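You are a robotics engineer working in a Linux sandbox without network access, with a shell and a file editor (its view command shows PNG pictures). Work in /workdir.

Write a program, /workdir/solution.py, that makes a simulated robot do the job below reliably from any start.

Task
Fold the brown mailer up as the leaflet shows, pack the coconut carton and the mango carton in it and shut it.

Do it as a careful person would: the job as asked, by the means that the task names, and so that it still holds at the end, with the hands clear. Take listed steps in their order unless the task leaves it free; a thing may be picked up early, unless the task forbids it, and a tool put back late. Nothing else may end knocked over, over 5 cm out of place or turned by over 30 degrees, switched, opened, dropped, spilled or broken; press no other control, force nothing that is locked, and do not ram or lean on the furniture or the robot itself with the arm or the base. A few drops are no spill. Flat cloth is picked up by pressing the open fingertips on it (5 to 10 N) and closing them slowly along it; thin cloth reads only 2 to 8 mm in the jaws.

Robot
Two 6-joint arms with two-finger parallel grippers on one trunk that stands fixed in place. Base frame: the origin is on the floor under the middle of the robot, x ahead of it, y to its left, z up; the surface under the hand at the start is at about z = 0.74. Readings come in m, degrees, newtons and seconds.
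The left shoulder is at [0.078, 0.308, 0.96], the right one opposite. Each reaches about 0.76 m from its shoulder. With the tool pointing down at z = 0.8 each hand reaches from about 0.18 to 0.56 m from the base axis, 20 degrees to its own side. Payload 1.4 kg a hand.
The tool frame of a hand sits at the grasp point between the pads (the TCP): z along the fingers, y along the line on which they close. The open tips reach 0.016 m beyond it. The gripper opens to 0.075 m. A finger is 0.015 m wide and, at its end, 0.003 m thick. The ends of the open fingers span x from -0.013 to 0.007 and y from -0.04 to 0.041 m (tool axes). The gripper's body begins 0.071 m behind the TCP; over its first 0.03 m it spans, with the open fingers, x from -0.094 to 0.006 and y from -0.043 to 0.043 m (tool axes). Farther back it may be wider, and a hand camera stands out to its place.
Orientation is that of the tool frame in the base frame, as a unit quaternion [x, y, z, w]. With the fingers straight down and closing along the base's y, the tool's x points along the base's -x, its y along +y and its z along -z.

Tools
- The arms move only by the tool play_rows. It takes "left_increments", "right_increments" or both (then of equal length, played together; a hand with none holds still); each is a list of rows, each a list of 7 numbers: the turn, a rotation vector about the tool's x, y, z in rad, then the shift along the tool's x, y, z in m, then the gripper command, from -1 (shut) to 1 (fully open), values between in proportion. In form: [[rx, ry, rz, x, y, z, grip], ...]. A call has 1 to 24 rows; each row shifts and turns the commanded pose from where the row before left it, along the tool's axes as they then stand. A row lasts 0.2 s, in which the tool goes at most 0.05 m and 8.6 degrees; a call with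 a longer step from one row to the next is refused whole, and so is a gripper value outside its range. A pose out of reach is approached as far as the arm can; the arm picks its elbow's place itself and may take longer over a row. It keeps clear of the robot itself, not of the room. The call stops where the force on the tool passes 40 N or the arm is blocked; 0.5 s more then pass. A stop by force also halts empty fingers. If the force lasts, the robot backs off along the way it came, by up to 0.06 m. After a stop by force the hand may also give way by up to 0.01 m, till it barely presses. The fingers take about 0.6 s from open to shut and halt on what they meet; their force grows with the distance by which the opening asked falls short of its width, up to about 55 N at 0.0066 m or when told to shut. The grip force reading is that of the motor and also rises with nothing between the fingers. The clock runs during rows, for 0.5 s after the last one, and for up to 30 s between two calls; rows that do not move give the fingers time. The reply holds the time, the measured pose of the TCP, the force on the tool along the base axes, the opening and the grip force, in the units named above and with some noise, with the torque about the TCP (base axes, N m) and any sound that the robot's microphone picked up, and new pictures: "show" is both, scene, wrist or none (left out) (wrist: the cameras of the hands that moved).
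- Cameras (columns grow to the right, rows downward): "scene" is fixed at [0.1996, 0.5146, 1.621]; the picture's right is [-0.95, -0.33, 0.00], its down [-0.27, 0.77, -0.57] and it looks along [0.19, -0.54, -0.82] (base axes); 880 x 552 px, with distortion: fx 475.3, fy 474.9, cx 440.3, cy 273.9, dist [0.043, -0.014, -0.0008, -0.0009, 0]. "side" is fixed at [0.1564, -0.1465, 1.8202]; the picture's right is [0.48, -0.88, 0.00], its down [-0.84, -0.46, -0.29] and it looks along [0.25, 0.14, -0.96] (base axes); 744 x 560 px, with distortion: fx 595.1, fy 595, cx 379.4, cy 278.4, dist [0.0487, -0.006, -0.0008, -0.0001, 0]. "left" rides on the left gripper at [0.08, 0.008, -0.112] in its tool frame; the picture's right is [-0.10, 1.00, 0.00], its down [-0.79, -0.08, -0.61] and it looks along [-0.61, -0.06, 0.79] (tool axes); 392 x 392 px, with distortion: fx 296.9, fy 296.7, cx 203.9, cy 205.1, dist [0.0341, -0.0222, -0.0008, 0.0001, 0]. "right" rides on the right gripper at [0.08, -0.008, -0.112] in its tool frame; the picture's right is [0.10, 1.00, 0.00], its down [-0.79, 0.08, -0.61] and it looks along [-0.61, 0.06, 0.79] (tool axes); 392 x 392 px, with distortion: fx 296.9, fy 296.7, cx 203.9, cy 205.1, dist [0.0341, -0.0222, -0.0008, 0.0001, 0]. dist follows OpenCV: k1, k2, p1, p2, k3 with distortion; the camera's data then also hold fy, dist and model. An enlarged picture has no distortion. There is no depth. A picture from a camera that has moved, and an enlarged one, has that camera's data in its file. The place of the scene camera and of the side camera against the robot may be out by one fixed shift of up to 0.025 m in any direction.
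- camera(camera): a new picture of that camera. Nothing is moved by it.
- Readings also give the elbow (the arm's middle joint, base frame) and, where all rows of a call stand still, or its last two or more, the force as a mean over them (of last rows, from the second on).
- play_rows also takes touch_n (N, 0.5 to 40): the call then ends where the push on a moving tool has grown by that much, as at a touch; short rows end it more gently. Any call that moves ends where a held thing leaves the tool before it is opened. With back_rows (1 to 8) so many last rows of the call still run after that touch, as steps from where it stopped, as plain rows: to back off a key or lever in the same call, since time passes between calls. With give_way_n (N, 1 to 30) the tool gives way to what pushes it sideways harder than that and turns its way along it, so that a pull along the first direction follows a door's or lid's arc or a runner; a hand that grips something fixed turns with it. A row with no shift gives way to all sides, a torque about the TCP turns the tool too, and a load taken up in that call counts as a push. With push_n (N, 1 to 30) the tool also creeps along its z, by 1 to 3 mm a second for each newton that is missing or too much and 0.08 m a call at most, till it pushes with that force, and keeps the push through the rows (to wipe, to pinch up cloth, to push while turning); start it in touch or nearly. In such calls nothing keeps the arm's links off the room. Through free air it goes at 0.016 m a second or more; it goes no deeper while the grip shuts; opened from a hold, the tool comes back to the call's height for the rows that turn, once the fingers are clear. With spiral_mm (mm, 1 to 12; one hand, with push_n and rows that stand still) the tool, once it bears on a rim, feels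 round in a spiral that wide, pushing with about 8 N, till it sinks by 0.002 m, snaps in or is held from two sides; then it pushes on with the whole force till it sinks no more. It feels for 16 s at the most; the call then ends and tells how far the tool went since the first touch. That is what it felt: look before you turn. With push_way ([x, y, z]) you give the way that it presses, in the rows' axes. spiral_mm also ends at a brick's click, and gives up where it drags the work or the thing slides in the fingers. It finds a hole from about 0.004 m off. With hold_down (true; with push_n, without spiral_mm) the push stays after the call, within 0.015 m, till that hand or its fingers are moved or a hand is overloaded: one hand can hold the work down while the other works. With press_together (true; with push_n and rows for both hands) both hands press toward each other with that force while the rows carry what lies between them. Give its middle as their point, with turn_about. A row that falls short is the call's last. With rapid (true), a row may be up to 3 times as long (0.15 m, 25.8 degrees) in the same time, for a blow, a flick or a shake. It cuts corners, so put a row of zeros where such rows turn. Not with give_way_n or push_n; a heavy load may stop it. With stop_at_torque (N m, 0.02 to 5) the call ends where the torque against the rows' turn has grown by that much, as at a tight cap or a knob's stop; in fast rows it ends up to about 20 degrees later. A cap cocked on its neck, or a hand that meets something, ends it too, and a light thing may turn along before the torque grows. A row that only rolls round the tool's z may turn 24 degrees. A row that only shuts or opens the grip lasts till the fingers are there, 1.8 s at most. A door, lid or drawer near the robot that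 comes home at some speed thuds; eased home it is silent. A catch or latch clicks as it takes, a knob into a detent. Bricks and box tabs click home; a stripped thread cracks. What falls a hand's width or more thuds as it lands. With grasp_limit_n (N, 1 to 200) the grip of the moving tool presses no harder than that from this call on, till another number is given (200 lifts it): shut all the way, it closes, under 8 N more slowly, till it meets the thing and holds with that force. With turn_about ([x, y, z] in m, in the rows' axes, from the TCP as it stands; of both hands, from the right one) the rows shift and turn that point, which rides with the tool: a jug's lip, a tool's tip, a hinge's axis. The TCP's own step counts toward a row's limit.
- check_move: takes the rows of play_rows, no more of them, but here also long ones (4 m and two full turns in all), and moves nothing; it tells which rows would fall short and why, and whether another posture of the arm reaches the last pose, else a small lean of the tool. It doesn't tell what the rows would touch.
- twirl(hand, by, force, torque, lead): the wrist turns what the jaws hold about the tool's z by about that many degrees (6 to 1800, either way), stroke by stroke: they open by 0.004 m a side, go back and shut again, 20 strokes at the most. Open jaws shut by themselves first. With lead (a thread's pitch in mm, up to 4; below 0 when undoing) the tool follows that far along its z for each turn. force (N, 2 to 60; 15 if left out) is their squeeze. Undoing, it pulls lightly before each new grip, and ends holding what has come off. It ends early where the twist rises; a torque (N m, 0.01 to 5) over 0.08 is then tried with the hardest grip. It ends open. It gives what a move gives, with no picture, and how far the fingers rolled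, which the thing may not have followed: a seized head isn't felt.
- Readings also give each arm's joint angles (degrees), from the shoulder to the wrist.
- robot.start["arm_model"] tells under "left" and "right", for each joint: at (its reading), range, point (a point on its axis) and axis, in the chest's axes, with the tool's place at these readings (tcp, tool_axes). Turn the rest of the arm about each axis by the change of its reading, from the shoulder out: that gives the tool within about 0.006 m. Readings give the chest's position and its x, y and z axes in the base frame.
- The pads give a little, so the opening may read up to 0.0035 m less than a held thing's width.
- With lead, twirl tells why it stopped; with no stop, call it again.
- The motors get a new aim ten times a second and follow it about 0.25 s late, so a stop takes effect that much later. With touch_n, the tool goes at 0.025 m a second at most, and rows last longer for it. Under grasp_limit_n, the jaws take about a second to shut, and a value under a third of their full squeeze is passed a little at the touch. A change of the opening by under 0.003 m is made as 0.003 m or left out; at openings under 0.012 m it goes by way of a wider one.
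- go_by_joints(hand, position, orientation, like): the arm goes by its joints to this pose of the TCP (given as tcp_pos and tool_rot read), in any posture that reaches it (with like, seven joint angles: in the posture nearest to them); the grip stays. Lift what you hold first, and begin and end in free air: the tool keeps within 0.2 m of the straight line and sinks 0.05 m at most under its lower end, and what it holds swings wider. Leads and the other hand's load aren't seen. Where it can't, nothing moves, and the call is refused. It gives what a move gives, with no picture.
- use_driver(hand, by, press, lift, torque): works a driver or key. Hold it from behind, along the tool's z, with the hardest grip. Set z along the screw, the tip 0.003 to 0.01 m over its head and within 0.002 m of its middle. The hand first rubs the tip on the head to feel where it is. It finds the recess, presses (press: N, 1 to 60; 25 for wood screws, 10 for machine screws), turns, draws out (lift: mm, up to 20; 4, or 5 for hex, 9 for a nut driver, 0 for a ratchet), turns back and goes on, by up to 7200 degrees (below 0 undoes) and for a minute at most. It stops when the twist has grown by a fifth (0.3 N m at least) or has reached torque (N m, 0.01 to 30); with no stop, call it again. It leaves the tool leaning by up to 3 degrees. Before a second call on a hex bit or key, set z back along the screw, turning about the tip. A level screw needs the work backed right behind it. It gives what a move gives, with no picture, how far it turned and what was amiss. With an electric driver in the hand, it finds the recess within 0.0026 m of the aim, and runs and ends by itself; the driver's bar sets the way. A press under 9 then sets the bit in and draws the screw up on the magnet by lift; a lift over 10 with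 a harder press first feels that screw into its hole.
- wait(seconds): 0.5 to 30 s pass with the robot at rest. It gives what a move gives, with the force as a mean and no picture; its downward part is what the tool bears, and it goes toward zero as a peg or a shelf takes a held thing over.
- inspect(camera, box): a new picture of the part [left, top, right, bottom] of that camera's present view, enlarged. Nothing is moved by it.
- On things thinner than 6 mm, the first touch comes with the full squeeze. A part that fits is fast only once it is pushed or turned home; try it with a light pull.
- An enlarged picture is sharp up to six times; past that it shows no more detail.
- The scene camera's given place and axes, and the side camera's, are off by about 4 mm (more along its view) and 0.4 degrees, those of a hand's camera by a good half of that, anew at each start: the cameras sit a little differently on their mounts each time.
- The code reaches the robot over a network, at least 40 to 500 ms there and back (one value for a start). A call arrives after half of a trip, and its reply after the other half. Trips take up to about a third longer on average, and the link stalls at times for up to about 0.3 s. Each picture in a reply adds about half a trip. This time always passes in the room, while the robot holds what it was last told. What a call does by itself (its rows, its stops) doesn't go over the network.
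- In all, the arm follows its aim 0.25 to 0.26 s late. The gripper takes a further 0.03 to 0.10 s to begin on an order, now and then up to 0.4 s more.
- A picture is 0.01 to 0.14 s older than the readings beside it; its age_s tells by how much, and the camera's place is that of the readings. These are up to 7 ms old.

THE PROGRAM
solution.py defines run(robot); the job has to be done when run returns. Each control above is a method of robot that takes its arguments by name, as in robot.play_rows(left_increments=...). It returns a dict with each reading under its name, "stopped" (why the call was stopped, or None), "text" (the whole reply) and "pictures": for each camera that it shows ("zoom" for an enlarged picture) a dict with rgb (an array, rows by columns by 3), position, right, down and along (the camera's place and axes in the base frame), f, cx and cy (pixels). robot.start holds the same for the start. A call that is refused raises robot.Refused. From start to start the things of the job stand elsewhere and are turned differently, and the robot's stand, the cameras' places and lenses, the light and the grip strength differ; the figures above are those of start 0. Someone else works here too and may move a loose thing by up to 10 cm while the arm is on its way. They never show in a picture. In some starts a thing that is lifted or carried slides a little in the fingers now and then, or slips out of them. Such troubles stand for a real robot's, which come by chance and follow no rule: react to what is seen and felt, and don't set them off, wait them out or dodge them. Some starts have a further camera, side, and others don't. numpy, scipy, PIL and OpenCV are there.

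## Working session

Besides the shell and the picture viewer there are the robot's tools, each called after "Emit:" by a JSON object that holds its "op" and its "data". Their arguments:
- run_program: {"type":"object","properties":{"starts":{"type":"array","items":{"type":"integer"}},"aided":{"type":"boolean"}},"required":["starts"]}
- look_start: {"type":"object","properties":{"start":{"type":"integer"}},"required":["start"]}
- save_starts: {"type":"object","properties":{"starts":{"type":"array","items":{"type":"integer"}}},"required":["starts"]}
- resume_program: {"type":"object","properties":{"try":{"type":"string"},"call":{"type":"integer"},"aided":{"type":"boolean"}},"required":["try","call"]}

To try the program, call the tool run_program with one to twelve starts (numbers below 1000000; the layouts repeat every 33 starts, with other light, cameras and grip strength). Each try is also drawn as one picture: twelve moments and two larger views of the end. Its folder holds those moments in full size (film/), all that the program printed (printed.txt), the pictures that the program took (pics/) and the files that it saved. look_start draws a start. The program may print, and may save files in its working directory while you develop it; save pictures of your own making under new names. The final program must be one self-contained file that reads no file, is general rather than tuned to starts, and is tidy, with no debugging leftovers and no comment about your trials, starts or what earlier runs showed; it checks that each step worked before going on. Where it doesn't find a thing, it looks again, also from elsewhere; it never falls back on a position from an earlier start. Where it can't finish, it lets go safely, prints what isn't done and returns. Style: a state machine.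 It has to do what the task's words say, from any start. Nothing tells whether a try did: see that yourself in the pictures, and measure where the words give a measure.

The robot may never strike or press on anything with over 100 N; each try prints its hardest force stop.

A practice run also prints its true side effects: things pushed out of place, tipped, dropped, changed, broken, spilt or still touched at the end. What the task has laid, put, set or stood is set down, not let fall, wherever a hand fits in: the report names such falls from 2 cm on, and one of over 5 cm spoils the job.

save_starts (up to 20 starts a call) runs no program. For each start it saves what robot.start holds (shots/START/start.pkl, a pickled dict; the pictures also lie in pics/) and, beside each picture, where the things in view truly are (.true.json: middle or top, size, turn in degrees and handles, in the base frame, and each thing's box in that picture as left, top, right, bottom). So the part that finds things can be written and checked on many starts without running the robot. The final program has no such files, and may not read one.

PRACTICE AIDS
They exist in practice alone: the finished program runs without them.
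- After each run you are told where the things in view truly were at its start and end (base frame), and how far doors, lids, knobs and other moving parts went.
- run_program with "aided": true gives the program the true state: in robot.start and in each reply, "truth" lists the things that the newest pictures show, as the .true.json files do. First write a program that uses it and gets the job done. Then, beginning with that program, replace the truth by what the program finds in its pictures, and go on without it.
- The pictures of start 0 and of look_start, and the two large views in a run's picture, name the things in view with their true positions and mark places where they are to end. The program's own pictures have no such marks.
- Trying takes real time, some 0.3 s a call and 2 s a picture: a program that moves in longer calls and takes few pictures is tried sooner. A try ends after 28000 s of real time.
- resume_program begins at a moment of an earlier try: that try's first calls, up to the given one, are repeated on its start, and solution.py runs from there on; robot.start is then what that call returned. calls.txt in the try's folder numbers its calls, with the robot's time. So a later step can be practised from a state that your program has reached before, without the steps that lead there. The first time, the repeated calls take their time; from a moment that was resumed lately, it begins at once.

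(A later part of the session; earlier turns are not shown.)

```bash
cd /workdir; sed -n 1,330p src/e_job.py
```

```text
# ---------------------------------------------------------------- the job

ROLL_AXES, ROLL_V = attitude(270, 45, 270), 23.0    # the hand leans clear of the upright lid
JAW_ROOT = np.array([6.5, 0.0, -73.0])              # where the jaws cross, from the fingertips
# Where and how a hand bears on the mailer's floor while the other folds: u, v, lean, way of the lean.
FRONT_HOLD = (22, 28, 22, 0)
SIDE_HOLDS = {1: (55, 28, 10, 0), -1: (50, -28, 16, 270)}
SEAT_OPENINGS = (10.0, 9.0, 11.0, 10.0, 8.0, 12.0)     # of jaws that bring a rolled wall's tabs over their slots
WORK_X = 368.0      # where both hands reach all of the mailer once its front wall is up
# A side's creases with its tabs in their slots, and sprung back after it has been rolled in.
SQUARE = {"outer": 90.0, "rim": 90.0, "inner": 90.0, "front ear": 90.0, "back ear": 90.0}
SPRUNG = {"outer": 50.0, "rim": 50.0, "inner": 60.0}


class Job(Bench):
    """The steps of the work. A side is 1 for the right and -1 for the left, of the robot and of the mailer."""

    def __init__(self, robot):
        super().__init__(robot)
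        self.holds, self.attempt = {}, 0

    # ---- holding the mailer

    def withdraw(self, side, opening):
        """Eases off, opens, and backs a hand out of the mailer to wait beside it."""
        hand, _ = self.hands(side)
        pose = hand.arm.target()._replace(strain=hand.arm.strain / 4)
        if np.linalg.norm(self.box.local(pose.tip)[:2]) < 260:
            with suppress(Blocked):
                hand.arm.follow([pose], step=6)
                hand.arm.grip(max(opening, pose.opening), grasp_limit_n=200)
            with suppress(Blocked):
                hand.arm.shift(np.clip(190 - pose.tip[2], 60, 100) * unit(UP - pose.axes[:, 2]), step=15)
        self.lift(hand.arm)
        hand.look_from(BOX_LOOKS[0])

    def let_go(self, *sides):
        for side in sides:
            if side in self.holds:
                self.withdraw(side, SPAN if self.holds.pop(side) in ("back ear", "side wall", "front wall") else 0.0)

    def recover(self):
        """After a mishap: puts back what a hand carries, and gets both hands clear."""
        if self.load:
            with suppress(Failed):
                self.put_back()
        for side in sorted((1, -1), key=lambda side: side in self.holds):
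            with suppress(Failed):
                if side in self.holds:
                    self.let_go(side)
                elif self.angles:
                    self.withdraw(side, OPEN if self.load else SPAN)
                else:
                    self.aside(self.hands(side)[0].arm)
        self.load = None

    def changes_hold(self, side, hold):
        """Tells whether a hand has yet to take this hold; if so, all others are given up."""
        if self.holds.get(side) == hold:
            return False
        self.let_go(1, -1)
        self.holds[side] = hold
        return True

    def hold_floor(self, side, spot):
        if self.changes_hold(side, spot):
            self.hands(side)[0].press(*spot[:2], attitude(270, *spot[2:]))
            self.look(-side, {("front ear", -side): None} if self.angles else {})

    def hold_side_wall(self, side):
        if self.changes_hold(side, "side wall"):
            hand, _ = self.hands(side)
            over = hand.pose([SIDE_U - RIM / 2, ROLL_V, 30], ROLL_AXES, SPAN)
            hand.arrive([over.moved(hand.vector([0, -30, 85])), over], 2.0)
            self.bear_on_side(hand, 8, 14, 14)
            hand.arm.grip(0, 3, grasp_limit_n=25)
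            self.look(-side, {})

    def hold_front_wall(self, side, force=16.0):
        """Grips the front wall near one end and bears down on it."""
        if self.changes_hold(side, "front wall"):
            self.look(side, {})
            hand, _ = self.hands(side)
            grip = hand.pose([42, -WALL_V, 45], attitude(0, 45, 0), 34)
            hand.arrive([grip.moved(hand.vector([50, 0, 70])), grip.moved(hand.vector([24, 0, 28]))])
            hand.arm.follow([grip], step=8, rest=1)
            hand.arm.grip(0, 4, grasp_limit_n=200)
            hand.arm.follow([hand.arm.exerting(grip._replace(opening=0), -force * UP)], step=4, rest=2)
            self.look(-side, {})

    def hold_rim(self, side, force=18.0):
        """Bears down on a side wall's top, clear of the lid's way."""
        if self.changes_hold(side, "rim"):
            self.look(side, {})
            hand, _ = self.hands(side)
            axes, spot = attitude(270, 35, 0), np.array([SIDE_U - 2, -12, SIDE + CARD])
            hand.go([150, -20, 150], axes)
            hand.come_down(spot + 8 * UP, axes, over=120)
            level = hand.feel(spot, axes)
            if level < spot[2] - 4:
                raise Failed("the fingertips missed the side wall's top")
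            hand.arm.follow([hand.pose([*spot[:2], level], axes, force=-0.8 * force * UP)], step=4)
            hand.arm.hold_down(force)
            self.look(-side, {("lid", 0): None, ("tuck", 0): None})

    # ---- the front wall and the ears

    def start_front_wall(self):
        """Peels up the right front ear and lifts the front wall by it."""
        self.hold_floor(-1, FRONT_HOLD)
        hand, _ = self.hands(1)

        def pose(angle, opening, radius=26):
            ear = FRONT_WALL.beside(angle, 38, EAR_U)
            return hand.pose(ear.at(radius, 52), ear.astride(52, FRONT_WALL.along(angle)), opening)

        hand.raise_ear(FRONT_WALL.beside(0, 26, EAR_U), self.angle("front ear", 1))
        hand.arm.follow([pose(0, 12)], step=5)
        hand.arm.follow([pose(0, 0)], rest=3)
        hand.arm.follow([pose(angle, 0) for angle in arc(0, 36 + 4 * self.attempt, 4)], rest=5)
        hand.arm.follow([pose(angle, 0) for angle in arc(36, 17, 6)] + [pose(17, 24)] * 2 + [pose(17, 24, 75)], step=12)
        hand.rise(70)

    def flatten_front_ear(self):
        """Presses the bent ear flat again, near its foot, where that leaves the wall standing."""
        self.hold_floor(-1, FRONT_HOLD)
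        hand, _ = self.hands(1)
        ear, now = FRONT_WALL.beside(self.angle("front"), 13, EAR_U), self.angle("front ear", 1)
        hand.come_down(ear.at(42, max(45, now + 20)), PEEL_AXES, over=70)
        hand.go(ear.at(42, 0, 4), PEEL_AXES, step=5, rest=12)
        hand.rise(70)

    def bend_front_wall(self):
        """Pushes the front wall over with one finger's pad, so far that it will come back to upright."""
        self.hold_floor(-1, FRONT_HOLD)
        hand, _ = self.hands(1)
        crease, now = Crease([24, -WALL_V, HINGE_Z], -BACK, UP), self.angle("front")
        over = min(170, 152 + self.attempt * (now > 72) * np.clip((91 - now) / 0.63, 4, 14))

        def pose(angle, load=1.0, clear=0.0):
            axes = spin(RIGHT, 14) @ attitude(0, 36, 0)
            tip = crease.at(WALL, angle, 1) - 10 * crease.along(76) if angle < 76 else crease.at(WALL - 10, angle, 1)
            force = 4.5 * crease.along(angle + 90) - np.interp(angle, (40, 76), (2, 0)) * crease.along(angle)
            tip[2] = max(tip[2], 5.5)
            return hand.pose(tip - clear * BACK, axes, np.interp(angle, (30, 90), (50, 30)), crease.out, load * force)

        start = pose(now, 0, 10)
        hand.arrive([start.moved((100 - start.tip[2]) * UP), start.moved(8 * UP)], 2.0)
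        hand.arm.follow([start], step=4)
        for part in np.array_split(arc(now, over), 5):
            hand.arm.follow([pose(angle) for angle in part], step=6)
        self.link.call("wait", seconds=7)
        hand.arm.follow([pose(angle, np.interp(angle, (over * 0.7, over), (0, 1))) for angle in arc(over, over * 0.5)], step=8)
        hand.arm.shift(hand.vector([25, -4, 50]))

    def draw_nearer(self):
        """Slides the mailer toward the robot, now that its front wall no longer needs the table under it."""
        if self.box.x > WORK_X + 14:
            self.let_go(1, -1)
            way = np.linspace(0, 1, 7)[:, None] * [WORK_X - self.box.x, -self.box.y]
            self.drag([self.box.moved(*each) for each in way], {self.hands(1)[0].arm: 10 * BACK})
            self.box = self.box.moved(*way[-1])
            self.look(1, {})
        if self.box.x > WORK_X + 18:
            raise Failed("the mailer won't slide")

    def turn_front_ear(self, side):
        """Pushes the ear round near its foot, where that doesn't tip the wall, far enough that it will stay."""
        self.hold_floor(-side, SIDE_HOLDS[side])
        hand, _ = self.hands(side)
        ear, first = FRONT_WALL.beside(self.angle("front") - 2, 8, EAR_U), max(self.angle("front ear", side) - 48, -68)
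        over = 150 + 6 * self.attempt

        def pose(angle, load=0.0):
            axes = attitude(np.interp(angle, (30, 150), (205, 250)), 17, np.interp(angle, (0, 90, 150), (295, 355, 385)))
            tip = ear.at(39, angle, np.interp(angle, (0, 70), (4.5, 7.5)))
            return hand.pose([*tip[:2], np.interp(angle, (60, 150), (9, 7))], axes, force=load * ear.along(angle + 90))

        hand.arrive([pose(first).moved(80 * UP), pose(first)], 2.0)
        for part in np.array_split(arc(first + 10, over), 6):
            hand.arm.follow([pose(angle, 2.2) for angle in part], step=8)
        self.link.call("wait", seconds=6)
        hand.arm.follow([pose(angle) for angle in arc(over - 10, 72, 15)], step=12)
        hand.rise(85)

    def turn_back_ear(self, side):
        """Turns the ear over like a page, far enough that it will stay upright."""
        self.hold_floor(-side, SIDE_HOLDS[side])
        hand, _ = self.hands(side)
        ear = BACK_WALL.beside(0, 30, EAR_U)

        def pose(angle, load):
            axes = attitude(270, np.interp(angle, (52, 85), (38, 12)), 0)
            return hand.pose(ear.at(44, angle, 1.3), axes, SPAN, RIGHT, load * ear.along(angle + 90))

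        hand.raise_ear(ear, self.angle("back ear", side))
        hand.arm.follow([pose(angle, 1.8) for angle in arc(56, 150 + 4 * self.attempt)], step=8, rest=2)
        self.link.call("wait", seconds=6)
        hand.arm.follow([pose(angle, 0) for angle in arc(140, 80, 15)], step=12)
        hand.rise(70)

    # ---- the back wall and the side walls

    def bend_side(self, side, over=80.0):
        """Peels up a side strip and swings it nearly upright, so that it stays half up."""
        if side > 0:
            self.hold_floor(-1, SIDE_HOLDS[1])
        else:
            self.hold_side_wall(1)
        hand, _ = self.hands(side)
        outer, rim, inner = (self.angle(name, side) for name in ("outer", "rim", "inner"))

        def pose(outer, inner, load):
            flap = inner_wall(outer, inner / 3, np.interp(outer, (10, 50), (-5, -14)))
            lean = np.interp(outer + inner, (52, 100), (38, 8))
            axes = spin(RIGHT, np.interp(outer, (10, 45), (0, 28))) @ attitude(270, lean, 0)
            return hand.pose(flap.at(46, outer + inner, 1.3), axes, SPAN, RIGHT, load * flap.along(outer + inner + 90))

        if outer + rim + inner > 20:
            hand.straddle(inner_wall(outer, rim, -5), INNER, outer + rim + inner, 26)
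        else:
            hand.peel(inner_wall(0, 0, -5), INNER, 22, 45 + 2 * self.attempt)
            hand.scoop(inner_wall(0, 0, -5), INNER, 26)
        hand.arm.stroke([pose(each, np.interp(each, (4, 20), (28, 35)), 1.0) for each in arc(max(outer, 4), over, 6)], 5, 10)
        self.link.call("wait", seconds=6)
        hand.arm.follow([pose(each, np.interp(each, (40, over), (8, 30)), 0) for each in arc(over - 6, 36, 10)], step=15)
        hand.rise(140)

    def raise_back_wall(self):
        """The left hand turns the back wall up by its ear, with new grips on the way, and keeps hold of it."""
        if self.holds.get(-1) == "back ear":
            return
        self.hold_floor(1, SIDE_HOLDS[-1])
        hand, _ = self.hands(-1)

        def pose(angle, lean, opening=0.0, ear=76.0, lift=0.0, press=0.0):
            point = BACK_WALL.beside(angle, 40, EAR_U).at(31 + lift, ear)
            axes = spin(BACK_WALL.along(angle), 90 - ear) @ attitude(270, lean, 270)
            return hand.pose(point, axes, opening, force=-press * UP)

        def turn(start, end, lean):
            hand.arrive([pose(start, lean + 8, 46, 88, 55), pose(start, lean, 46, 88)], 2.0)
            hand.arm.follow([pose(start, lean, opening) for opening in (14, 0)], step=4, rest=4, grasp_limit_n=200)
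            hand.arm.stroke([pose(angle, angle - start + lean) for angle in arc(start, end, 4)], 3, 6)

        hand.go([130, 40, 130], attitude(270))
        start = min(self.angle("back"), 70)
        while start < 33:
            end = start + 52
            rest = 0.63 * (end - 16)
            turn(start, end, 2)
            self.link.call("wait", seconds=6)
            hand.arm.follow([pose(angle, angle - start + 2) for angle in arc(end, rest + 3)], step=8)
            hand.arm.follow([pose(rest + 3, rest - start + 5, 46, ear) for ear in (76, 88)])
            start = rest
        turn(start, 89, start - 37)
        hand.arm.follow([pose(89, 52, press=6)], step=4, rest=2)
        self.holds[-1], self.angles["back ear", -1] = "back ear", 76.0
        self.let_go(1)

    def nudge_front_wall(self):
        """Pushes the front wall upright from outside, as far as its ears let it."""
        hand, _ = self.hands(1)
        crease, axes = Crease([72, -WALL_V, HINGE_Z], -BACK, UP), attitude(215, 17, 330)
        hand.come_down(crease.at(52, 62), axes, over=110)
        hand.arm.follow([hand.pose(crease.at(52, angle, 4.5), axes, force=2 * BACK)
                         for angle in arc(70, 95 + 4 * self.attempt)], step=5, rest=3)
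        hand.arm.follow([hand.pose(crease.at(52, 72, 4.5), axes)], step=6)
        hand.rise(110)

    def square_back_wall(self):
        """Turns the hand that holds the back wall about the wall's crease till the wall stands upright."""
        if self.holds.get(-1) != "back ear":
            raise Failed("the back wall isn't held")
        arm = self.hands(-1)[0].arm
        for _ in range(3):
            if abs(self.angle("back") - 88.5) < 2:
                return
            turn, hinge = spin(self.box.axes[:, 0], 88.5 - self.angle("back")), self.box.world(BACK_WALL.point)
            tip, axes = arm.target()[:2]
            arm.follow([Pose(hinge + turn @ (tip - hinge), turn @ axes, 0.0, arm.strain)], step=4, rest=2)
            self.look(1, {("back", 0): 88.5})
        if abs(self.angle("back") - 88.5) > 4:
            raise Failed("the back wall won't stand upright")

    def roll_side(self, side):
        """One finger carries the inner wall over the ears and down; the other meets it outside the outer wall."""
        if side < 0:
            self.hold_side_wall(1)
        hand, _ = self.hands(side)
        now, clicks = min(self.angle("outer", side), 65), self.link.clicks

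        def pose(outer, inner, load=0.0, drag=0.0):
            flap, angle = inner_wall(outer, inner / 2, ROLL_V), outer + inner
            reach = np.interp(angle, (105, 128, 165, 190), (45, 26, 26, 45))    # near its foot, the wall's top bends first
            tip = flap.at(INNER, angle) + flap.at(reach - INNER, max(angle, 90), 3.5) - flap.point
            opening = np.interp(inner, (100, 125), (OPEN, SIDE_U + 3 - tip[0]))
            return hand.pose(tip, ROLL_AXES, opening, -RIGHT, load * 45 / reach * flap.along(angle + 90) - drag * UP)

        start = pose(now - 6, 16).moved(hand.vector(10 * RIGHT))
        hand.go([130, -30, 160], attitude(270, 30, 270), OPEN)
        hand.arrive([start.moved(60 * UP), start], 3.0)
        way = [pose(outer, np.interp(outer, (now, now + 15, 88), (18, 35, 40)), 1.0) for outer in arc(now, 88)]
        way += [pose(90, inner, np.interp(inner, (40, 110, 130), (1.5, 2.5, 0)), np.interp(inner, (110, 130), (0, 2.5)))
                for inner in arc(46, 165)]
        self.angles |= {(name, side): angle for name, angle in SPRUNG.items()} | {("back", 0): 45.0 if side > 0 else 89.5}
        hand.arm.stroke(way, 9, 7, grasp_limit_n=25)
        self.seat_side(hand, clicks)
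        self.holds[side] = "side wall"
        self.angles |= {(name, side): angle for name, angle in SQUARE.items()} | {("back", 0): 89.5, ("front", 0): 89.5}

    def bear_on_side(self, hand, force, opening, height=21.0):
        """Astride a side wall, presses its top with the root of the jaws."""
        pose = hand.pose([SIDE_U - RIM / 2, ROLL_V, height], ROLL_AXES, opening)
        with suppress(Blocked):
            hand.arm.follow([hand.arm.exerting(pose, -force * UP, JAW_ROOT)], step=6, rest=2)

    def press_side(self, hand, opening, clicks):
        """Presses a side wall's top ever harder till two more clicks have been heard; then opens under that load."""
        height = 19.0
        for force in (0, 6, 12, 16, 16, 16, 16, 16):
            self.bear_on_side(hand, force, opening, height)
            if self.link.clicks >= clicks + 2 and hand.arm.force()[2] > 20:
                break
            height -= np.clip((26 - hand.arm.force()[2]) / 4.5, -3, 3)
        self.bear_on_side(hand, force, 14, height)

    def seat_side(self, hand, clicks):
```

```bash
cd /workdir; sed -n 331,600p src/e_job.py
```

```text
        """Closes the jaws just so far that the tabs stand over their slots, since a squeezed wall doesn't slide."""
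        for opening in SEAT_OPENINGS:
            self.bear_on_side(hand, 0, 17)
            hand.arm.grip(opening, 4, grasp_limit_n=200)
            self.press_side(hand, opening, clicks)
            if self.link.clicks >= clicks + 2:
                break
        if self.link.clicks == clicks:
            raise Failed("the tabs won't go into their slots")
        self.bear_on_side(hand, 8, 14, 14)
        hand.arm.grip(0, 3, grasp_limit_n=25)

    def side_stands(self, side):
        self.let_go(*((-1,) if side > 0 else (1, -1)))
        if side in self.holds:
            self.look(-side, {("back ear", -side): 80.0})
            return self.angle("outer", side) > 78
        self.look(side, {("outer", side): None, ("back", 0): None})
        if self.angle("outer", side) > 78:
            self.angles |= {(name, side): angle for name, angle in SQUARE.items()} | {("back", 0): 89.5}
        return self.angle("outer", side) > 78

    # ---- the cartons

    def level(self, name):
        """The height on which a carton is to lie in the box."""
        return CARD + Carton.SIZE[2] * list(CARTONS).index(name)

    def pack(self, name):
        """Carries a carton low to the box, over its wall, and sets it down in the middle."""
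        if self.grasp_of(self.cartons[name], PLAIN_GRASPS)[0] < 3:
            self.put_aside(name, MAILER.rim(self.box, self.angles))
        lean, _ = self.take(name, PLAIN_GRASPS)
        _, arm, taken = self.load
        hand, axes = self.hands(arm.side)[0], attitude(0, lean, 0)
        self.carry(taken._replace(opening=0).moved(32 * UP), 12)
        for place in ([270, -25, 40], [180, -20, 40], [176, -18, 94], [60, -8, 94], [0, -2, 94]):
            self.carry(hand.pose(place, axes))
            arm.learn()
        self.set_down(hand.pose([0, -1, self.level(name) + taken.tip[2]], axes), 55)
        hand.go([0, -6, 110], axes, 55, step=15)

    def is_packed(self, name):
        """Tells whether enough of a carton's colour, against that of the wall, shows in the box's mouth."""
        side, shares = 1 if self.cartons[name].y < 0 else -1, []
        u, v = np.mgrid[-80:81:4, -48:49:4]
        for view in self.look(side, {}):
            mouth, wall = (view.sample(view.likeness[name], view.camera.project(self.box.world(np.stack(grid, axis=-1))))
                           for grid in ((u, v, 0 * u + WALL), (0 * u + side * SIDE_U, v, WALL / 2 + u / 3.5)))
            shares.append((mouth > np.median(wall) + 0.6).mean())
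        return np.mean(shares) > 0.05

    # ---- the lid

    def fold_wing(self, side):
        """One finger pushes the wing round, low down, where the lid stands firm; the jaws then pinch it toward the lid."""
        self.hold_front_wall(-side)
        if self.attempt:
            self.look(side, {("wing", side): None, ("lid", 0): None})
        hand, _ = self.hands(side)
        axes, lid, now = attitude(0, 66, 0), self.angle("lid"), self.angle("wing", side)
        gap = 19 - (now > 60) * np.clip(0.9 * (88 - now), 3, 11)

        def pose(angle, load=0.0, opening=56.0):
            wing = LID_HINGE.beside(lid + 1.5 * load * cosd(angle), np.interp(angle, (50, 110), (44, 60)), WING_U)
            return hand.pose(wing.at(41, angle, 3), axes, opening, -BACK, load * wing.along(angle + 90))

        start = pose(min(now, 85) - 42)
        hand.arrive([start.moved(hand.vector([50, 0, 25])), start], 2.0)
        hand.arm.stroke([pose(angle, 2.5) for angle in arc(min(now, 85) - 20, 115)], 4, 8)
        pinch = LID_HINGE.at(60, lid) + [46, 1.3 - gap / 2, 0]
        hand.arm.follow([hand.pose(pinch + [6, 0, 0], axes, 48), hand.pose(pinch, axes, gap)], step=4, rest=3)
        self.link.call("wait", seconds=6)
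        hand.arm.follow([hand.pose(pinch + [4, -4, 0], axes, 50), pose(112), pose(85),
                         pose(85).moved(hand.vector([60, 0, 15]))], step=8)

    def fold_tuck(self):
        """Takes the tuck flap by its corner and turns it forward, while the lid gives way backward."""
        self.hold_front_wall(-1)
        hand, _ = self.hands(1)
        first, last = np.array([self.angle("lid"), self.angle("tuck")]), np.array([-28, 110 + 8 * self.attempt])

        def pose(lid, tuck, opening=0.0, back=0.0, load=0.0):
            axes = spin(RIGHT, lid + tuck) @ attitude(0, 33, 0)
            tip = tuck_flap(lid, 30).at(24, lid + tuck) - back * axes[:, 2]
            return hand.pose(tip, axes, opening, force=-load * LID_HINGE.along(lid + 90))

        hand.go([170, 0, 230], attitude(0, 40, 0), 50)
        hand.arrive([pose(*first, 50, 65), pose(*first, 50)], 2.0)
        hand.arm.grip(0, 4, grasp_limit_n=200)
        hand.arm.stroke([pose(*each, load=2) for each in np.linspace(first, last, 17)[1:]], 4, 8)
        self.link.call("wait", seconds=6)
        hand.arm.follow([pose(-10, 62), pose(-10, 62, 40)], step=8, rest=2)
        hand.arm.follow([pose(-10, 62, 40, 70)])

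    def lower_lid(self):
        """Draws the lid down by its corner, pinches the tuck flap in and leads it behind the front wall."""
        self.hold_rim(-1)
        hand, _ = self.hands(1)
        now = self.angle("lid")

        def load(lid, tuck):
            return np.interp(tuck, (76, 112), (0, 4.5)) * LID_HINGE.along(lid + tuck + 90) + 2 * LID_HINGE.along(lid + 90)

        def pinch(lid, tuck, radius, pitch):
            """Astride the lid's corner: one fingertip so far out on the tuck flap, the other on the lid."""
            axes = spin(RIGHT, pitch) @ attitude(0, 16, 0)
            front, across, normal = tuck_flap(lid, 0).at(radius, lid + tuck, 2), -axes[:, 1], LID_HINGE.along(lid + 90)
            opening = (LID_HINGE.at(0, lid, 3) - front) @ normal / (across @ normal)
            return hand.pose(front + opening * across, axes, min(OPEN, opening), BACK, load(lid, tuck))

        def release(lid):
            """The one fingertip stays on the lid; the other keeps above the front wall, and leaves the flap to it."""
            axes = spin(RIGHT, np.interp(lid, (62, 80), (28, 0))) @ attitude(0, 16, 0)
            return hand.pose(LID_HINGE.at(66, lid, 3), axes, np.interp(lid, (70, 80), (49.5, 70)), BACK,
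                             load(lid, np.interp(lid, (69, 76), (112, 76))))

        start = pinch(now, self.angle("tuck"), 17, np.interp(now, (0, 45), (18, 0)))._replace(strain=np.zeros(6))
        hand.go([150, -20, 240], attitude(0, 35, 0), 30)
        hand.arrive([start.moved(45 * UP), start.moved(10 * UP)], 2.0)
        for way in ([pinch(lid, 76, 17, np.interp(lid, (0, 45), (18, 0))) for lid in arc(now, 46, 4)],
                    [pinch(46, 82, radius, 0) for radius in arc(17, 42, 4)],
                    [pinch(46, tuck, 42, (tuck - 82) / 2.6) for tuck in arc(82, 114 + 3 * self.attempt, 4)],
                    [pinch(lid, 114 + 3 * self.attempt, 42, lid - 34) for lid in arc(46, 62, 3)]
                    + [release(lid) for lid in arc(64, 89, 2)]):
            hand.arm.stroke(way, max(3, len(way) // 4), 4)
        self.link.call("wait", seconds=4)
        hand.rise(150)

    def lid_is_down(self, least):
        """Tells whether the lid has come down to an angle, with its tuck flap behind the front wall."""
        expected = max(least, 70.0)
        self.look(1, {("lid", 0): expected, ("tuck", 0): 173 - expected})
        lid = self.angle("lid")
        _, v, z = tuck_flap(lid, 0).at(TUCK, lid + self.angle("tuck"))
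        return lid > least and z < WALL + 2 and v > -WALL_V - 3.5

    def press_lid(self):
        """Presses the lid home near its front edge."""
        self.hold_rim(-1)
        hand, _ = self.hands(1)
        axes, top = attitude(0, 16, 0), SIDE + 90.5 / np.tan(np.radians(max(self.angle("lid"), 55)))
        hand.come_down([0, -34, top + 12], axes, over=top + 35)
        hand.arm.stroke([hand.pose([0, -34, height], axes, force=-(2 + 4 * self.attempt) * UP)
                         for height in arc(max(top, 72) + 4, 67, 3)], 3, 4, rest=2)
        self.link.call("wait", seconds=4)
        hand.rise(130)

    def step_back(self):
        self.let_go(1, -1)
        self.link.call("wait", seconds=5)


# ---------------------------------------------------------------- the state machine

class State(NamedTuple):
    """A step, its check, how often it may be tried, and the state that follows a miss if that is another."""
    act: Callable
    check: Callable = None
    tries: int = 3
    after_miss: str = None


def shows(side, moved, low, high, give=0.0):
    """A check: a hand looks at the creases just moved, and finds the first of them between two angles."""
    def check(job):
        job.look(side, moved)
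        slack = give * job.attempt
        return low - slack <= job.angles[next(iter(moved))] <= high + slack
    return check


def ear_states(side, name):
    return {
        f"turn in the {name} front ear": State(
            partial(Job.turn_front_ear, side=side), shows(side, {("front ear", side): 90, ("front", 0): None}, 74, 125, 4), 4),
        f"turn up the {name} back ear": State(
            partial(Job.turn_back_ear, side=side), shows(side, {("back ear", side): 88}, 76, 115, 4), 4)}


def strip_state(side):
    return State(partial(Job.bend_side, side=side),
                 shows(side, {("outer", side): 42, ("inner", side): 12, ("rim", side): 6}, 27, 70, 2), 4)


def wing_state(side):
    return State(partial(Job.fold_wing, side=side), shows(side, {("wing", side): 89}, 81, 118, 2), 4)


STATES = {
    "find the things": State(Job.survey, tries=4),
    "lay out the blank": State(Job.lay_out, tries=8),
    "measure the blank": State(Job.measure, None, 4, "lay out the blank"),
    "lift the front wall": State(Job.start_front_wall, shows(1, {("front", 0): 15, ("front ear", 1): 28}, 8, 60), 5),
    "flatten its ear": State(Job.flatten_front_ear, shows(1, {("front ear", 1): 8, ("front", 0): 10}, -30, 19, 5)),
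    "bend the front wall": State(Job.bend_front_wall, shows(1, {("front", 0): 89, ("front ear", 1): -12}, 87, 105, 1), 4),
    "draw the mailer nearer": State(Job.draw_nearer),
    **ear_states(1, "right"),
    "bend the right side": strip_state(1),
    **ear_states(-1, "left"),
    "raise the back wall": State(Job.raise_back_wall, shows(1, {("back", 0): 88}, 72, 104), 8),
    "square the front wall": State(Job.nudge_front_wall, shows(1, {("front", 0): 90, ("back", 0): None}, 86, 100, 3), 6,
                                   "raise the back wall"),
    "square the back wall": State(Job.square_back_wall, None, 5, "raise the back wall"),
    "roll in the right side": State(partial(Job.roll_side, side=1), partial(Job.side_stands, side=1), 3, "raise the back wall"),
    "bend the left side": strip_state(-1),
    "roll in the left side": State(partial(Job.roll_side, side=-1), partial(Job.side_stands, side=-1)),
    **{f"pack the {name} carton": State(partial(Job.pack, name=name), partial(Job.is_packed, name=name), 5) for name in CARTONS},
    "fold the left wing": wing_state(-1),
    "fold the right wing": wing_state(1),
    "fold the tuck flap": State(Job.fold_tuck, shows(1, {("tuck", 0): 58, ("lid", 0): -8}, 42, 90, 3)),
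    "lower the lid": State(Job.lower_lid, partial(Job.lid_is_down, least=57), 4),
    "press the lid home": State(Job.press_lid, partial(Job.lid_is_down, least=86.5), 5),
    "step back": State(Job.step_back, partial(Job.lid_is_down, least=86), 3, "press the lid home"),
}


def advance(job, name, tries):
    """Runs one state and tells the next; None after the last."""
    state, names, done = STATES[name], list(STATES), False
    job.attempt = tries[name]
    tries[name] += 1
    try:
        state.act(job)
        done = True
    except Failed as trouble:
        print(f"{name}: {trouble}")
        job.recover()
    try:
        done = state.check(job) if state.check else done
    except Failed as trouble:
        print(f"{name}: {trouble}")
        job.recover()
        done = False
    return dict(zip(names, names[1:])).get(name) if done else state.after_miss or name


def finish(job, name, tries):
    while name and tries[name] < STATES[name].tries:
        name = advance(job, name, tries)
    if name:
        job.recover()
        print("Not done:", ", ".join(list(STATES)[list(STATES).index(name):]))
    for arm in job.arms:
        with suppress(Failed):
            job.aside(arm)


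def run(robot):
    finish(Job(robot), next(iter(STATES)), Counter())
```

```bash
cd /workdir; cat dev/harness.py dev/build.py dev/show.py dev/full.py dev/ed.py dev/looks.py; ls runs | tail -20; cat /tmp/none.py
```

```text
# ======== DEV HARNESS ========
import re, pickle, base64, zlib, time as _time
np.set_printoptions(precision=1, suppress=True, linewidth=170)
OUT = {}; DATA = []
def say(*a):
    with open('log.txt', 'a') as f: print(*a, file=f)
def truth(r): return {t['name'].replace('brown mailer', 'm'): t for t in r.get('truth') or []}
SHORT = {'m front wall': 'front', 'm back wall': 'back', 'm lid': 'lid', 'm tuck flap': 'tuck'}
for _n, _s in (('left', 'L'), ('right', 'R')):
    SHORT.update({f'm {_n} outer wall': 'out' + _s, f'm {_n} wall top': 'top' + _s, f'm {_n} inner wall': 'in' + _s,
                  f'm {_n} front ear': 'fe' + _s, f'm {_n} back ear': 'be' + _s, f'm {_n} lid wing': 'w' + _s})
def true_angles(r): return {SHORT.get(k, k): v['now'] for k, v in truth(r).items() if 'now' in v}
def true_frame(r):
    t = truth(r); m = t.get('m')
    if not m: return None
    yaw = m['yaw']
    for a, b in (('right inner wall', 'left inner wall'), ('right outer wall', 'left outer wall')):
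        if 'm ' + a in t and 'm ' + b in t and (a[6] == 'o' or max(abs(v['now']) for k, v in t.items() if 'now' in v) < 1):
            key = 'pivot' if a[6] == 'o' else 'centre'
            d = np.array(t['m ' + a][key]) - t['m ' + b][key]; yaw = np.degrees(np.arctan2(d[1], d[0])); break
    return Frame(m['centre'][0] * 1000, m['centre'][1] * 1000, yaw)
def state_text(r):
    m = truth(r).get('m')
    return ('[%d %d %d %.0f/%d] ' % (*np.round(np.array(m['centre']) * 1000 - TABLE), m['yaw'], m['tilt']) if m else '') + \
        ' '.join(f'{k}={v:.{Dev.digits}f}' for k, v in sorted(true_angles(r).items()) if abs(v) > 1.5 and re.match(Dev.only, k))
class Dev:
    digits = 0; only = ''; told = True; all = False; job = None; quiet = True; stop = None; seen = {}; views = []; count = 0; last = ''
def other(arm):
    o = [a for a in Dev.job.arms if a is not arm][0]; F = o.force() @ (Dev.job.box or Frame(0, 0, 0)).axes
    return ' |O %.0f %.0f %.0f' % tuple(F) if np.linalg.norm(F) > 6 else ''
_call = Link.call
def call(self, name, **kw):
    Dev.count += 1; r = _call(self, name, **kw); job = Dev.job
    if name == 'play_rows' and job is not None:
        for arm in job.arms:
            if arm.name + '_increments' in kw:
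                DATA.append((arm.side, arm.sent, arm.reading(), arm.force(), np.array(r[arm.name + '_torque']), bool(r['stopped']), Dev.count))
                tip, axes = arm.pose()[:2]; B = job.box or Frame(0, 0, 0)
                f = lambda v, n=0: ' '.join(f'{x:.{n}f}' for x in v)
                st = state_text(r); snd = [l[:150] for l in r['text'].split('\n') if any(w in l.lower() for w in ('sound', 'click', 'hear', 'thud')) or arm.name + ' hand out of reach' in l]
                line = f"#{Dev.count} {r['time_s']:.0f}s {arm.name[0]} tip {f(B.local(tip))} |e {f((tip - arm.target()[0]) @ B.axes)} |F {f(arm.force() @ B.axes)} |g {arm.gap():.0f}" + other(arm) + \
                    (' STOP' if r['stopped'] else '') + (' ' + str(r['stopped'])[:260 if not Dev.told else 70] if r['stopped'] and 'touch_n' not in kw else '') + ' ' + ' '.join(snd)
                Dev.told = Dev.told or bool(r['stopped'] and 'touch_n' not in kw)
                if Dev.quiet and not (r['stopped'] and 'touch_n' not in kw) and not snd:
                    with open('full.txt', 'a') as g: print(line, st, file=g)
                    continue
                with open('full.txt', 'a') as g: print(line, st, file=g)
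                if len(kw[arm.name + '_increments']) > 2 or st != Dev.last or r['stopped'] or Dev.all: say(line, st if st != Dev.last else '')
                Dev.last = st
    return r
Link.call = call
def snap(name, cam='side', at=(0, 20, 40), half=200):
    job = Dev.job
    if DRY: return
    c, size = job.dev_cams[cam]; P = job.box.world(at)
    px = c.project(P); w = half * c.lens[0] / c.depth(P); H, W = size
    box = [max(0, px[0] - w), max(0, px[1] - w * H / W), min(W, px[0] + w), min(H, px[1] + w * H / W)]
    r = job.link.call('inspect', camera=cam, box=[int(b) for b in box])
    keep(name, r['pictures']['zoom']); say('snap', name, state_text(r)); Dev.last = state_text(r)
def keep(name, picture):
    job = Dev.job
    OUT[name] = dict(picture, truth=job.link.readings.get('truth'), box=job.box and (job.box.x, job.box.y, job.box.yaw),
                     arms=[(a.reading(), a.gap(), a.model.copy()) for a in job.arms])
def pack_state(job):
    robot = job.link.robot; job.link.robot = None; job.link.readings.pop('pictures', None)
    import io
    class P(pickle.Pickler):
        def reducer_override(self, o):
            if isinstance(o, type) and o.__module__ == Job.__module__: return (eval, (o.__name__, 'G'))
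            return NotImplemented
    def enc(o, memo={}):
        if isinstance(o, (list, tuple)): return (list if isinstance(o, list) else tuple)(enc(x, memo) for x in o)
        if isinstance(o, dict): return {k: enc(v, memo) for k, v in o.items()}
        if type(o).__module__ == Job.__module__:
            if id(o) not in memo:
                memo[id(o)] = d = {'__cls__': type(o).__name__}; d.update(enc(o.__dict__, memo))
            return memo[id(o)]
        return o
    blob = pickle.dumps((enc(job, {}), Dev.count, job.link.readings['time_s'])); job.link.robot = robot
    return blob
def unpack_state(blob, robot):
    memo = {}
    def dec(o):
        if isinstance(o, (list, tuple)): return type(o)(dec(x) for x in o)
        if isinstance(o, dict):
            if '__cls__' not in o: return {k: dec(v) for k, v in o.items()}
            if id(o) not in memo:
                memo[id(o)] = x = object.__new__(globals()[o['__cls__']])
                x.__dict__.update({k: dec(v) for k, v in o.items() if k != '__cls__'})
            return memo[id(o)]
        return o
    data, Dev.count, _ = pickle.loads(blob); job = dec(data); job.link.robot = robot
    return job
def mark(name):
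    if DRY: return
    open(f'ck_{name}.pkl', 'wb').write(pack_state(Dev.job)); say(f'== ck {name} call {Dev.count}')
DRY = False
def dev_job(robot):
    if RESUME and robot.start['time_s'] > 0:
        key = min(RESUME, key=lambda t: abs(t - robot.start['time_s']))
        job = unpack_state(zlib.decompress(base64.b64decode(RESUME[key])), robot)
    else:
        job = Job(robot); job.dev_state, job.dev_tries, job.dev_off = next(iter(STATES)), {}, (0, 0, 0)
        job.dev_cams = {k: (Camera.of(p), p['rgb'].shape[:2]) for k, p in robot.start.get('pictures', {}).items() if k in ('side', 'scene')}
    Dev.job = job
    return job
def run(robot):
    job = dev_job(robot)
    try: experiment(job)
    except Failed as e: say('FAILED', e)
    except Exception:
        import traceback; say(traceback.format_exc())
    finally: pickle.dump(OUT, open('out.pkl', 'wb')); pickle.dump(DATA, open('data.pkl', 'wb'))
def spy(cls, name, after):
    f = getattr(cls, name)
    def g(self, *a, **k):
        r = f(self, *a, **k); after(self, r, *a); return r
    setattr(cls, name, g)
def short(key): return {'outer': 'out', 'rim': 'top', 'inner': 'in', 'front ear': 'fe', 'back ear': 'be', 'wing': 'w'}.get(key[0], key[0]) + ' RL'[key[1]].strip()
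def frame_off(job):
    t = true_frame(job.link.readings)
    return t and (job.box.x - t.x, job.box.y - t.y, wrap(job.box.yaw - t.yaw))
def calibrated(job, r, *a):
    job.dev_off = frame_off(job) or (0, 0, 0)
    say('  calibrated', ''.join(ADD), '[%.0f %.0f %.1f]' % (job.box.x, job.box.y, job.box.yaw), 'minus truth %.1f %.1f %.1f' % job.dev_off); ADD.clear()
ADD = []
spy(Calibration, 'add', lambda s, r, *a: ADD.append('01'[r]))
spy(Bench, 'calibrate', calibrated)
spy(Bench, 'survey', lambda j, r: say('  near', j.table.near, 'station', j.station.x))
spy(Bench, 'take', lambda s, r, n, g: say('  took', n, s.load.arm.name, r, 'gap %.1f' % s.load.arm.gap()))
_view, _look, _advance, _recover, _read, _find = Bench.view, Bench.look, advance, Job.recover, read_mailer, find
def view(self, camera, trim=0.0):
    v = _view(self, camera, trim); Dev.seen.update(true_angles(self.link.readings)); Dev.views.append(v); Dev.frame = true_frame(self.link.readings); return v
def plain(v): return dict(rgb=v.rgb, hidden=np.packbits(v.hidden), origin=v.camera.origin, axes=v.camera.axes, lens=v.camera.lens)
def read_mailer(*a):
    r = _read(*a); Dev.agree.append(r[2]); return r
def find(view, shape, *a):
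    r = _find(view, shape, *a)
    if shape is not MAILER and Dev.job.dev_state.startswith('pack') and a[1].z > 0:
        say('  found', shape.name, Dev.job.box.local(r[0].origin), 'yaw %.0f agree %.2f' % (wrap(r[0].yaw - Dev.job.box.yaw), r[1]))
        OUT[f'{Dev.count}_inside'] = dict(views=[plain(view)], frame=(Dev.job.box.x, Dev.job.box.y, Dev.job.box.yaw), name=shape.name, angles=dict(Dev.job.angles))
    return r
def look(self, side, moved):
    Dev.seen, Dev.views, Dev.agree, before, t0 = {}, [], [], ((self.box.x, self.box.y, self.box.yaw), dict(self.angles)), _time.process_time()
    try: return _look(self, side, moved)
    finally:
        if len(Dev.views) >= 2:
            t = Dev.frame; off = t and np.array([self.box.x - t.x, self.box.y - t.y, wrap(self.box.yaw - t.yaw)]) - self.dev_off
            OUT[f'{Dev.count}_{self.dev_state}'] = dict(views=[plain(v) for v in Dev.views[-2:]], side=side, before=before, moved=moved, frame=(self.box.x, self.box.y, self.box.yaw),
                angles=dict(self.angles), truth=dict(Dev.seen), true_frame=t and tuple(np.array([t.x, t.y, t.yaw]) + self.dev_off))
            keys = list(moved) + [k for k in MAILER.panels if k not in moved and abs(Dev.seen.get(short(k), self.angle(*k)) - self.angle(*k)) > 6]
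            say('  look', ' RL'[side], '[%.0f %.0f %.0f]' % (self.box.x, self.box.y, self.box.yaw), 'off %.0f %.0f %.1f' % tuple(off) if t else '', 'a%.2f' % max(Dev.agree, default=0) + '!' * (len(Dev.agree) > 1),
                ' '.join(('' if k in moved else '*') + f"{short(k)}={self.angle(*k):.0f}/" + ('%.0f' % Dev.seen[short(k)] if short(k) in Dev.seen else '?') for k in keys), '%.0fs' % (_time.process_time() - t0) * (_time.process_time() - t0 > 12))
def recover(self):
    import sys
    say('  TROUBLE', str(sys.exc_info()[1])[:110], '#%d' % Dev.count); _recover(self)
def advance(job, name, tries):
    job.dev_state, job.dev_tries = name, dict(tries); n = list(STATES).index(name)
    if not DRY: open(f'ck_{n}' + (f'.{tries[name]}' if tries[name] else '') + '.pkl', 'wb').write(pack_state(job))
    if Dev.stop in (name, n): return None
    line = f"{n} {name}{' (again)' * bool(tries[name])} #{Dev.count} {job.link.readings['time_s']:.0f}s"
    say(line); print(line, file=open('full.txt', 'a'))
    if DRY: mark(name)
    nxt = _advance(job, name, tries)
    if nxt is None: say('DONE', '%.0fs' % job.link.readings['time_s'], state_text(job.link.readings))
    return nxt
Bench.view, Bench.look, Job.recover = view, look, recover
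def print(*a, _print=print, **k):
    if k: _print(*a, **k)
    elif a[0] == 'Not done:': say('GAVE UP')
def experiment(job):
    finish(job, job.dev_state, Counter(job.dev_tries))
"""build.py exp.py [run:ckname ...]"""
import sys,glob,base64,zlib,pickle
src=''.join(open(f).read() for f in sorted(glob.glob('/workdir/src/*.py')))
res={}
for arg in sys.argv[2:]:
    run,ck=arg.split(':')
    d=sorted(glob.glob('/workdir/runs/%s*'%run))[0]; b=open(f'{d}/ck_{ck}.pkl','rb').read(); _,n,t=pickle.loads(b)
    res[t]=base64.b64encode(zlib.compress(b)).decode(); print('resume try',d.split('/')[-1],'call',n)
open('/workdir/solution.py','w').write(src+open('/workdir/dev/harness.py').read()+'RESUME = '+repr(res)+'\n'+open(sys.argv[1]).read())
"""show.py run start [first state] : compact log"""
import sys,glob,re
for d in sorted(glob.glob('/workdir/runs/%s_start%s'%(sys.argv[1],sys.argv[2]))):
    first=int(sys.argv[3]) if len(sys.argv)>3 else 0; on=first==0; out='== '+d.split('/')[-1]
    for l in open(d+'/log.txt'):
        l=l.rstrip(); m=re.match(r'(\d+) (.*) (#\d+) \d+s$',l)
        if m:
            on=on or int(m[1])>=first
            if on: out+='\n%s%s %s'%(m[1],'+'*('again' in l),m[3])
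        elif on:
            if l.startswith('#'): l=re.sub(r' \[\d+ -?\d+ -?\d+ .*','',l); l=re.sub(r'\|e .*?\|F','F',l)[:110]
            l=re.sub(r' \*(feL=0/\S+|top\S+|in[LR]\S+|out\S+)','',l); l=re.sub(r'STOP stopped in row \d+ \(\w+ hand\):','STOP',l); l=re.sub(r' \d+s ([rl]) tip',r' \1',l)
            out+=' |'+re.sub(r'\s+',' ',l).replace(' look ','').replace('off ','')
    print(out)
"""full.py run start from to [regex of angles]"""
import sys,glob,re
d=sorted(glob.glob('/workdir/runs/%s_start%s'%(sys.argv[1],sys.argv[2])))[-1]; a,b=int(sys.argv[3]),int(sys.argv[4]); pat=sys.argv[5] if len(sys.argv)>5 else 'zzz'; last=''
for l in open(d+'/full.txt'):
    m=re.match(r'#(\d+) \d+s (.) tip (.*)',l)
    if m and a<=int(m[1])<=b:
        rest=m[3]; st=re.search(r'\[\d+ -?\d+ -?\d+ -?\d+/\d+\]',rest); ang=' '.join(x for x in re.findall(r'\w+=-?\d+',rest) if re.match(pat,x))
        head=re.split(r' \[\d|\w+=-?\d',rest)[0]; head=re.sub(r'STOP stopped in row \d+ \(\w+ hand\):','STOP',head); head=re.sub(r'\w+ hand out of reach, approached as far as the arm can','OOR',head)
        s=(st[0] if st else ''); print(m[1],m[2],head.strip()[:int(sys.argv[6]) if len(sys.argv)>6 else 100],s if s!=last else '',ang); last=s
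def sub(f, old, new, count=1):
    p='/workdir/src/'+f if '/' not in f else f; s=open(p).read()
    assert s.count(old)>=1, 'missing: '+old[:70]
    assert count!=1 or s.count(old)==1, 'ambiguous: '+old[:70]
    open(p,'w').write(s.replace(old,new))
def between(f, first, last, new):
    p='/workdir/src/'+f if '/' not in f else f; s=open(p).read()
    i=s.index(first); j=s.index(last,i+len(first)) if last else len(s)
    open(p,'w').write(s[:i]+new+s[j:])
"""loads look-out pictures of runs as views"""
import glob,pickle,re,numpy as np,cv2
G={'__name__':'sol'}
exec(''.join(open(f).read() for f in sorted(glob.glob('/workdir/src/*.py'))),G)
globals().update({k:v for k,v in G.items() if not k.startswith('__')})
def make_view(p):
    v=View(p); k=(p['arm']+1)//2 if p.get('arm') else None
    for j,((tip,axes),gap,model) in enumerate(p['arms']):
        if j==k:
            v.hide(tip+hand_shape(gap)@axes.T,9); v.camera=v.camera.moved(error_terms(2*j-1,tip,axes)@model,tip)
    for j,((tip,axes),gap,model) in enumerate(p['arms']):
        if j!=k:
            tip,axes=displaced((tip,axes),error_terms(2*j-1,tip,axes)[:,:ARM_TERMS]@model[:ARM_TERMS])
            v.hide_balls(arm_balls(2*j-1,tip,axes)); v.hide(tip+hand_shape(gap)@axes.T,8)
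    return v
def draw(v,frame,angles,scale=2,shape=None):
    shape=shape or MAILER
    im=cv2.resize((255*(v.rgb/255.)**0.8).astype(np.uint8),None,fx=scale,fy=scale,interpolation=cv2.INTER_CUBIC)
    e=shape.edges(frame,angles,v.camera.origin); seen,px,ac,st=match(v,shape,e,1.5)
    for p,s in zip(v.camera.project(e.points[seen]),st):
        cv2.circle(im,tuple(((p+0.5)*scale).astype(int).tolist()),1,(0,255,0) if s>0.35 else (255,0,0),-1)
    return im
def cases069():
    for d in sorted(glob.glob('/workdir/runs/069*')):
        o=pickle.load(open(d+'/out.pkl','rb')); m=re.findall(r'calibrated.*minus truth (\S+) (\S+) (\S+)',open(d+'/log.txt').read())
        for k in o:
            if k.endswith('_0') and 'frame' in o[k]:
                yield d[-2:].strip('t'),k[:-2],[o[k],o[k[:-1]+'1']],Frame(*o[k]['frame']).moved(*map(float,m[-1])),o[k]['angles']
def sheet(ims,cols,name='/tmp/a.png'):
    while len(ims)%cols: ims.append(ims[0]*0)
    cv2.imwrite(name,np.vstack([np.hstack(ims[i:i+cols]) for i in range(0,len(ims),cols)])[:,:,::-1])
def as_view(p):
    v=View(dict(rgb=p['rgb'],f=1,cx=0,cy=0,position=[0,0,0],right=[1,0,0],down=[0,1,0],along=[0,0,1])); v.camera=Camera(p['origin'],p['axes'],p['lens'])
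    v.hidden=np.unpackbits(p['hidden'])[:v.hidden.size].reshape(v.hidden.shape); return v
def load(run,start):
    return pickle.load(open(sorted(glob.glob(f'/workdir/runs/{run}_start{start}'))[-1]+'/out.pkl','rb'))
def short(key): return {'outer': 'out', 'rim': 'top', 'inner': 'in', 'front ear': 'fe', 'back ear': 'be', 'wing': 'w'}.get(key[0], key[0]) + ' RL'[key[1]].strip()
KEY={short(k):k for k in MAILER.panels}
072_start4
072_start6
073_start13
074_start13
075_start13
076_start13
077_start13
078_start13
079_start0
079_start1
079_start12
079_start14
079_start18
079_start19
079_start2
079_start3
079_start5
079_start7
079_start8
079_start9
```

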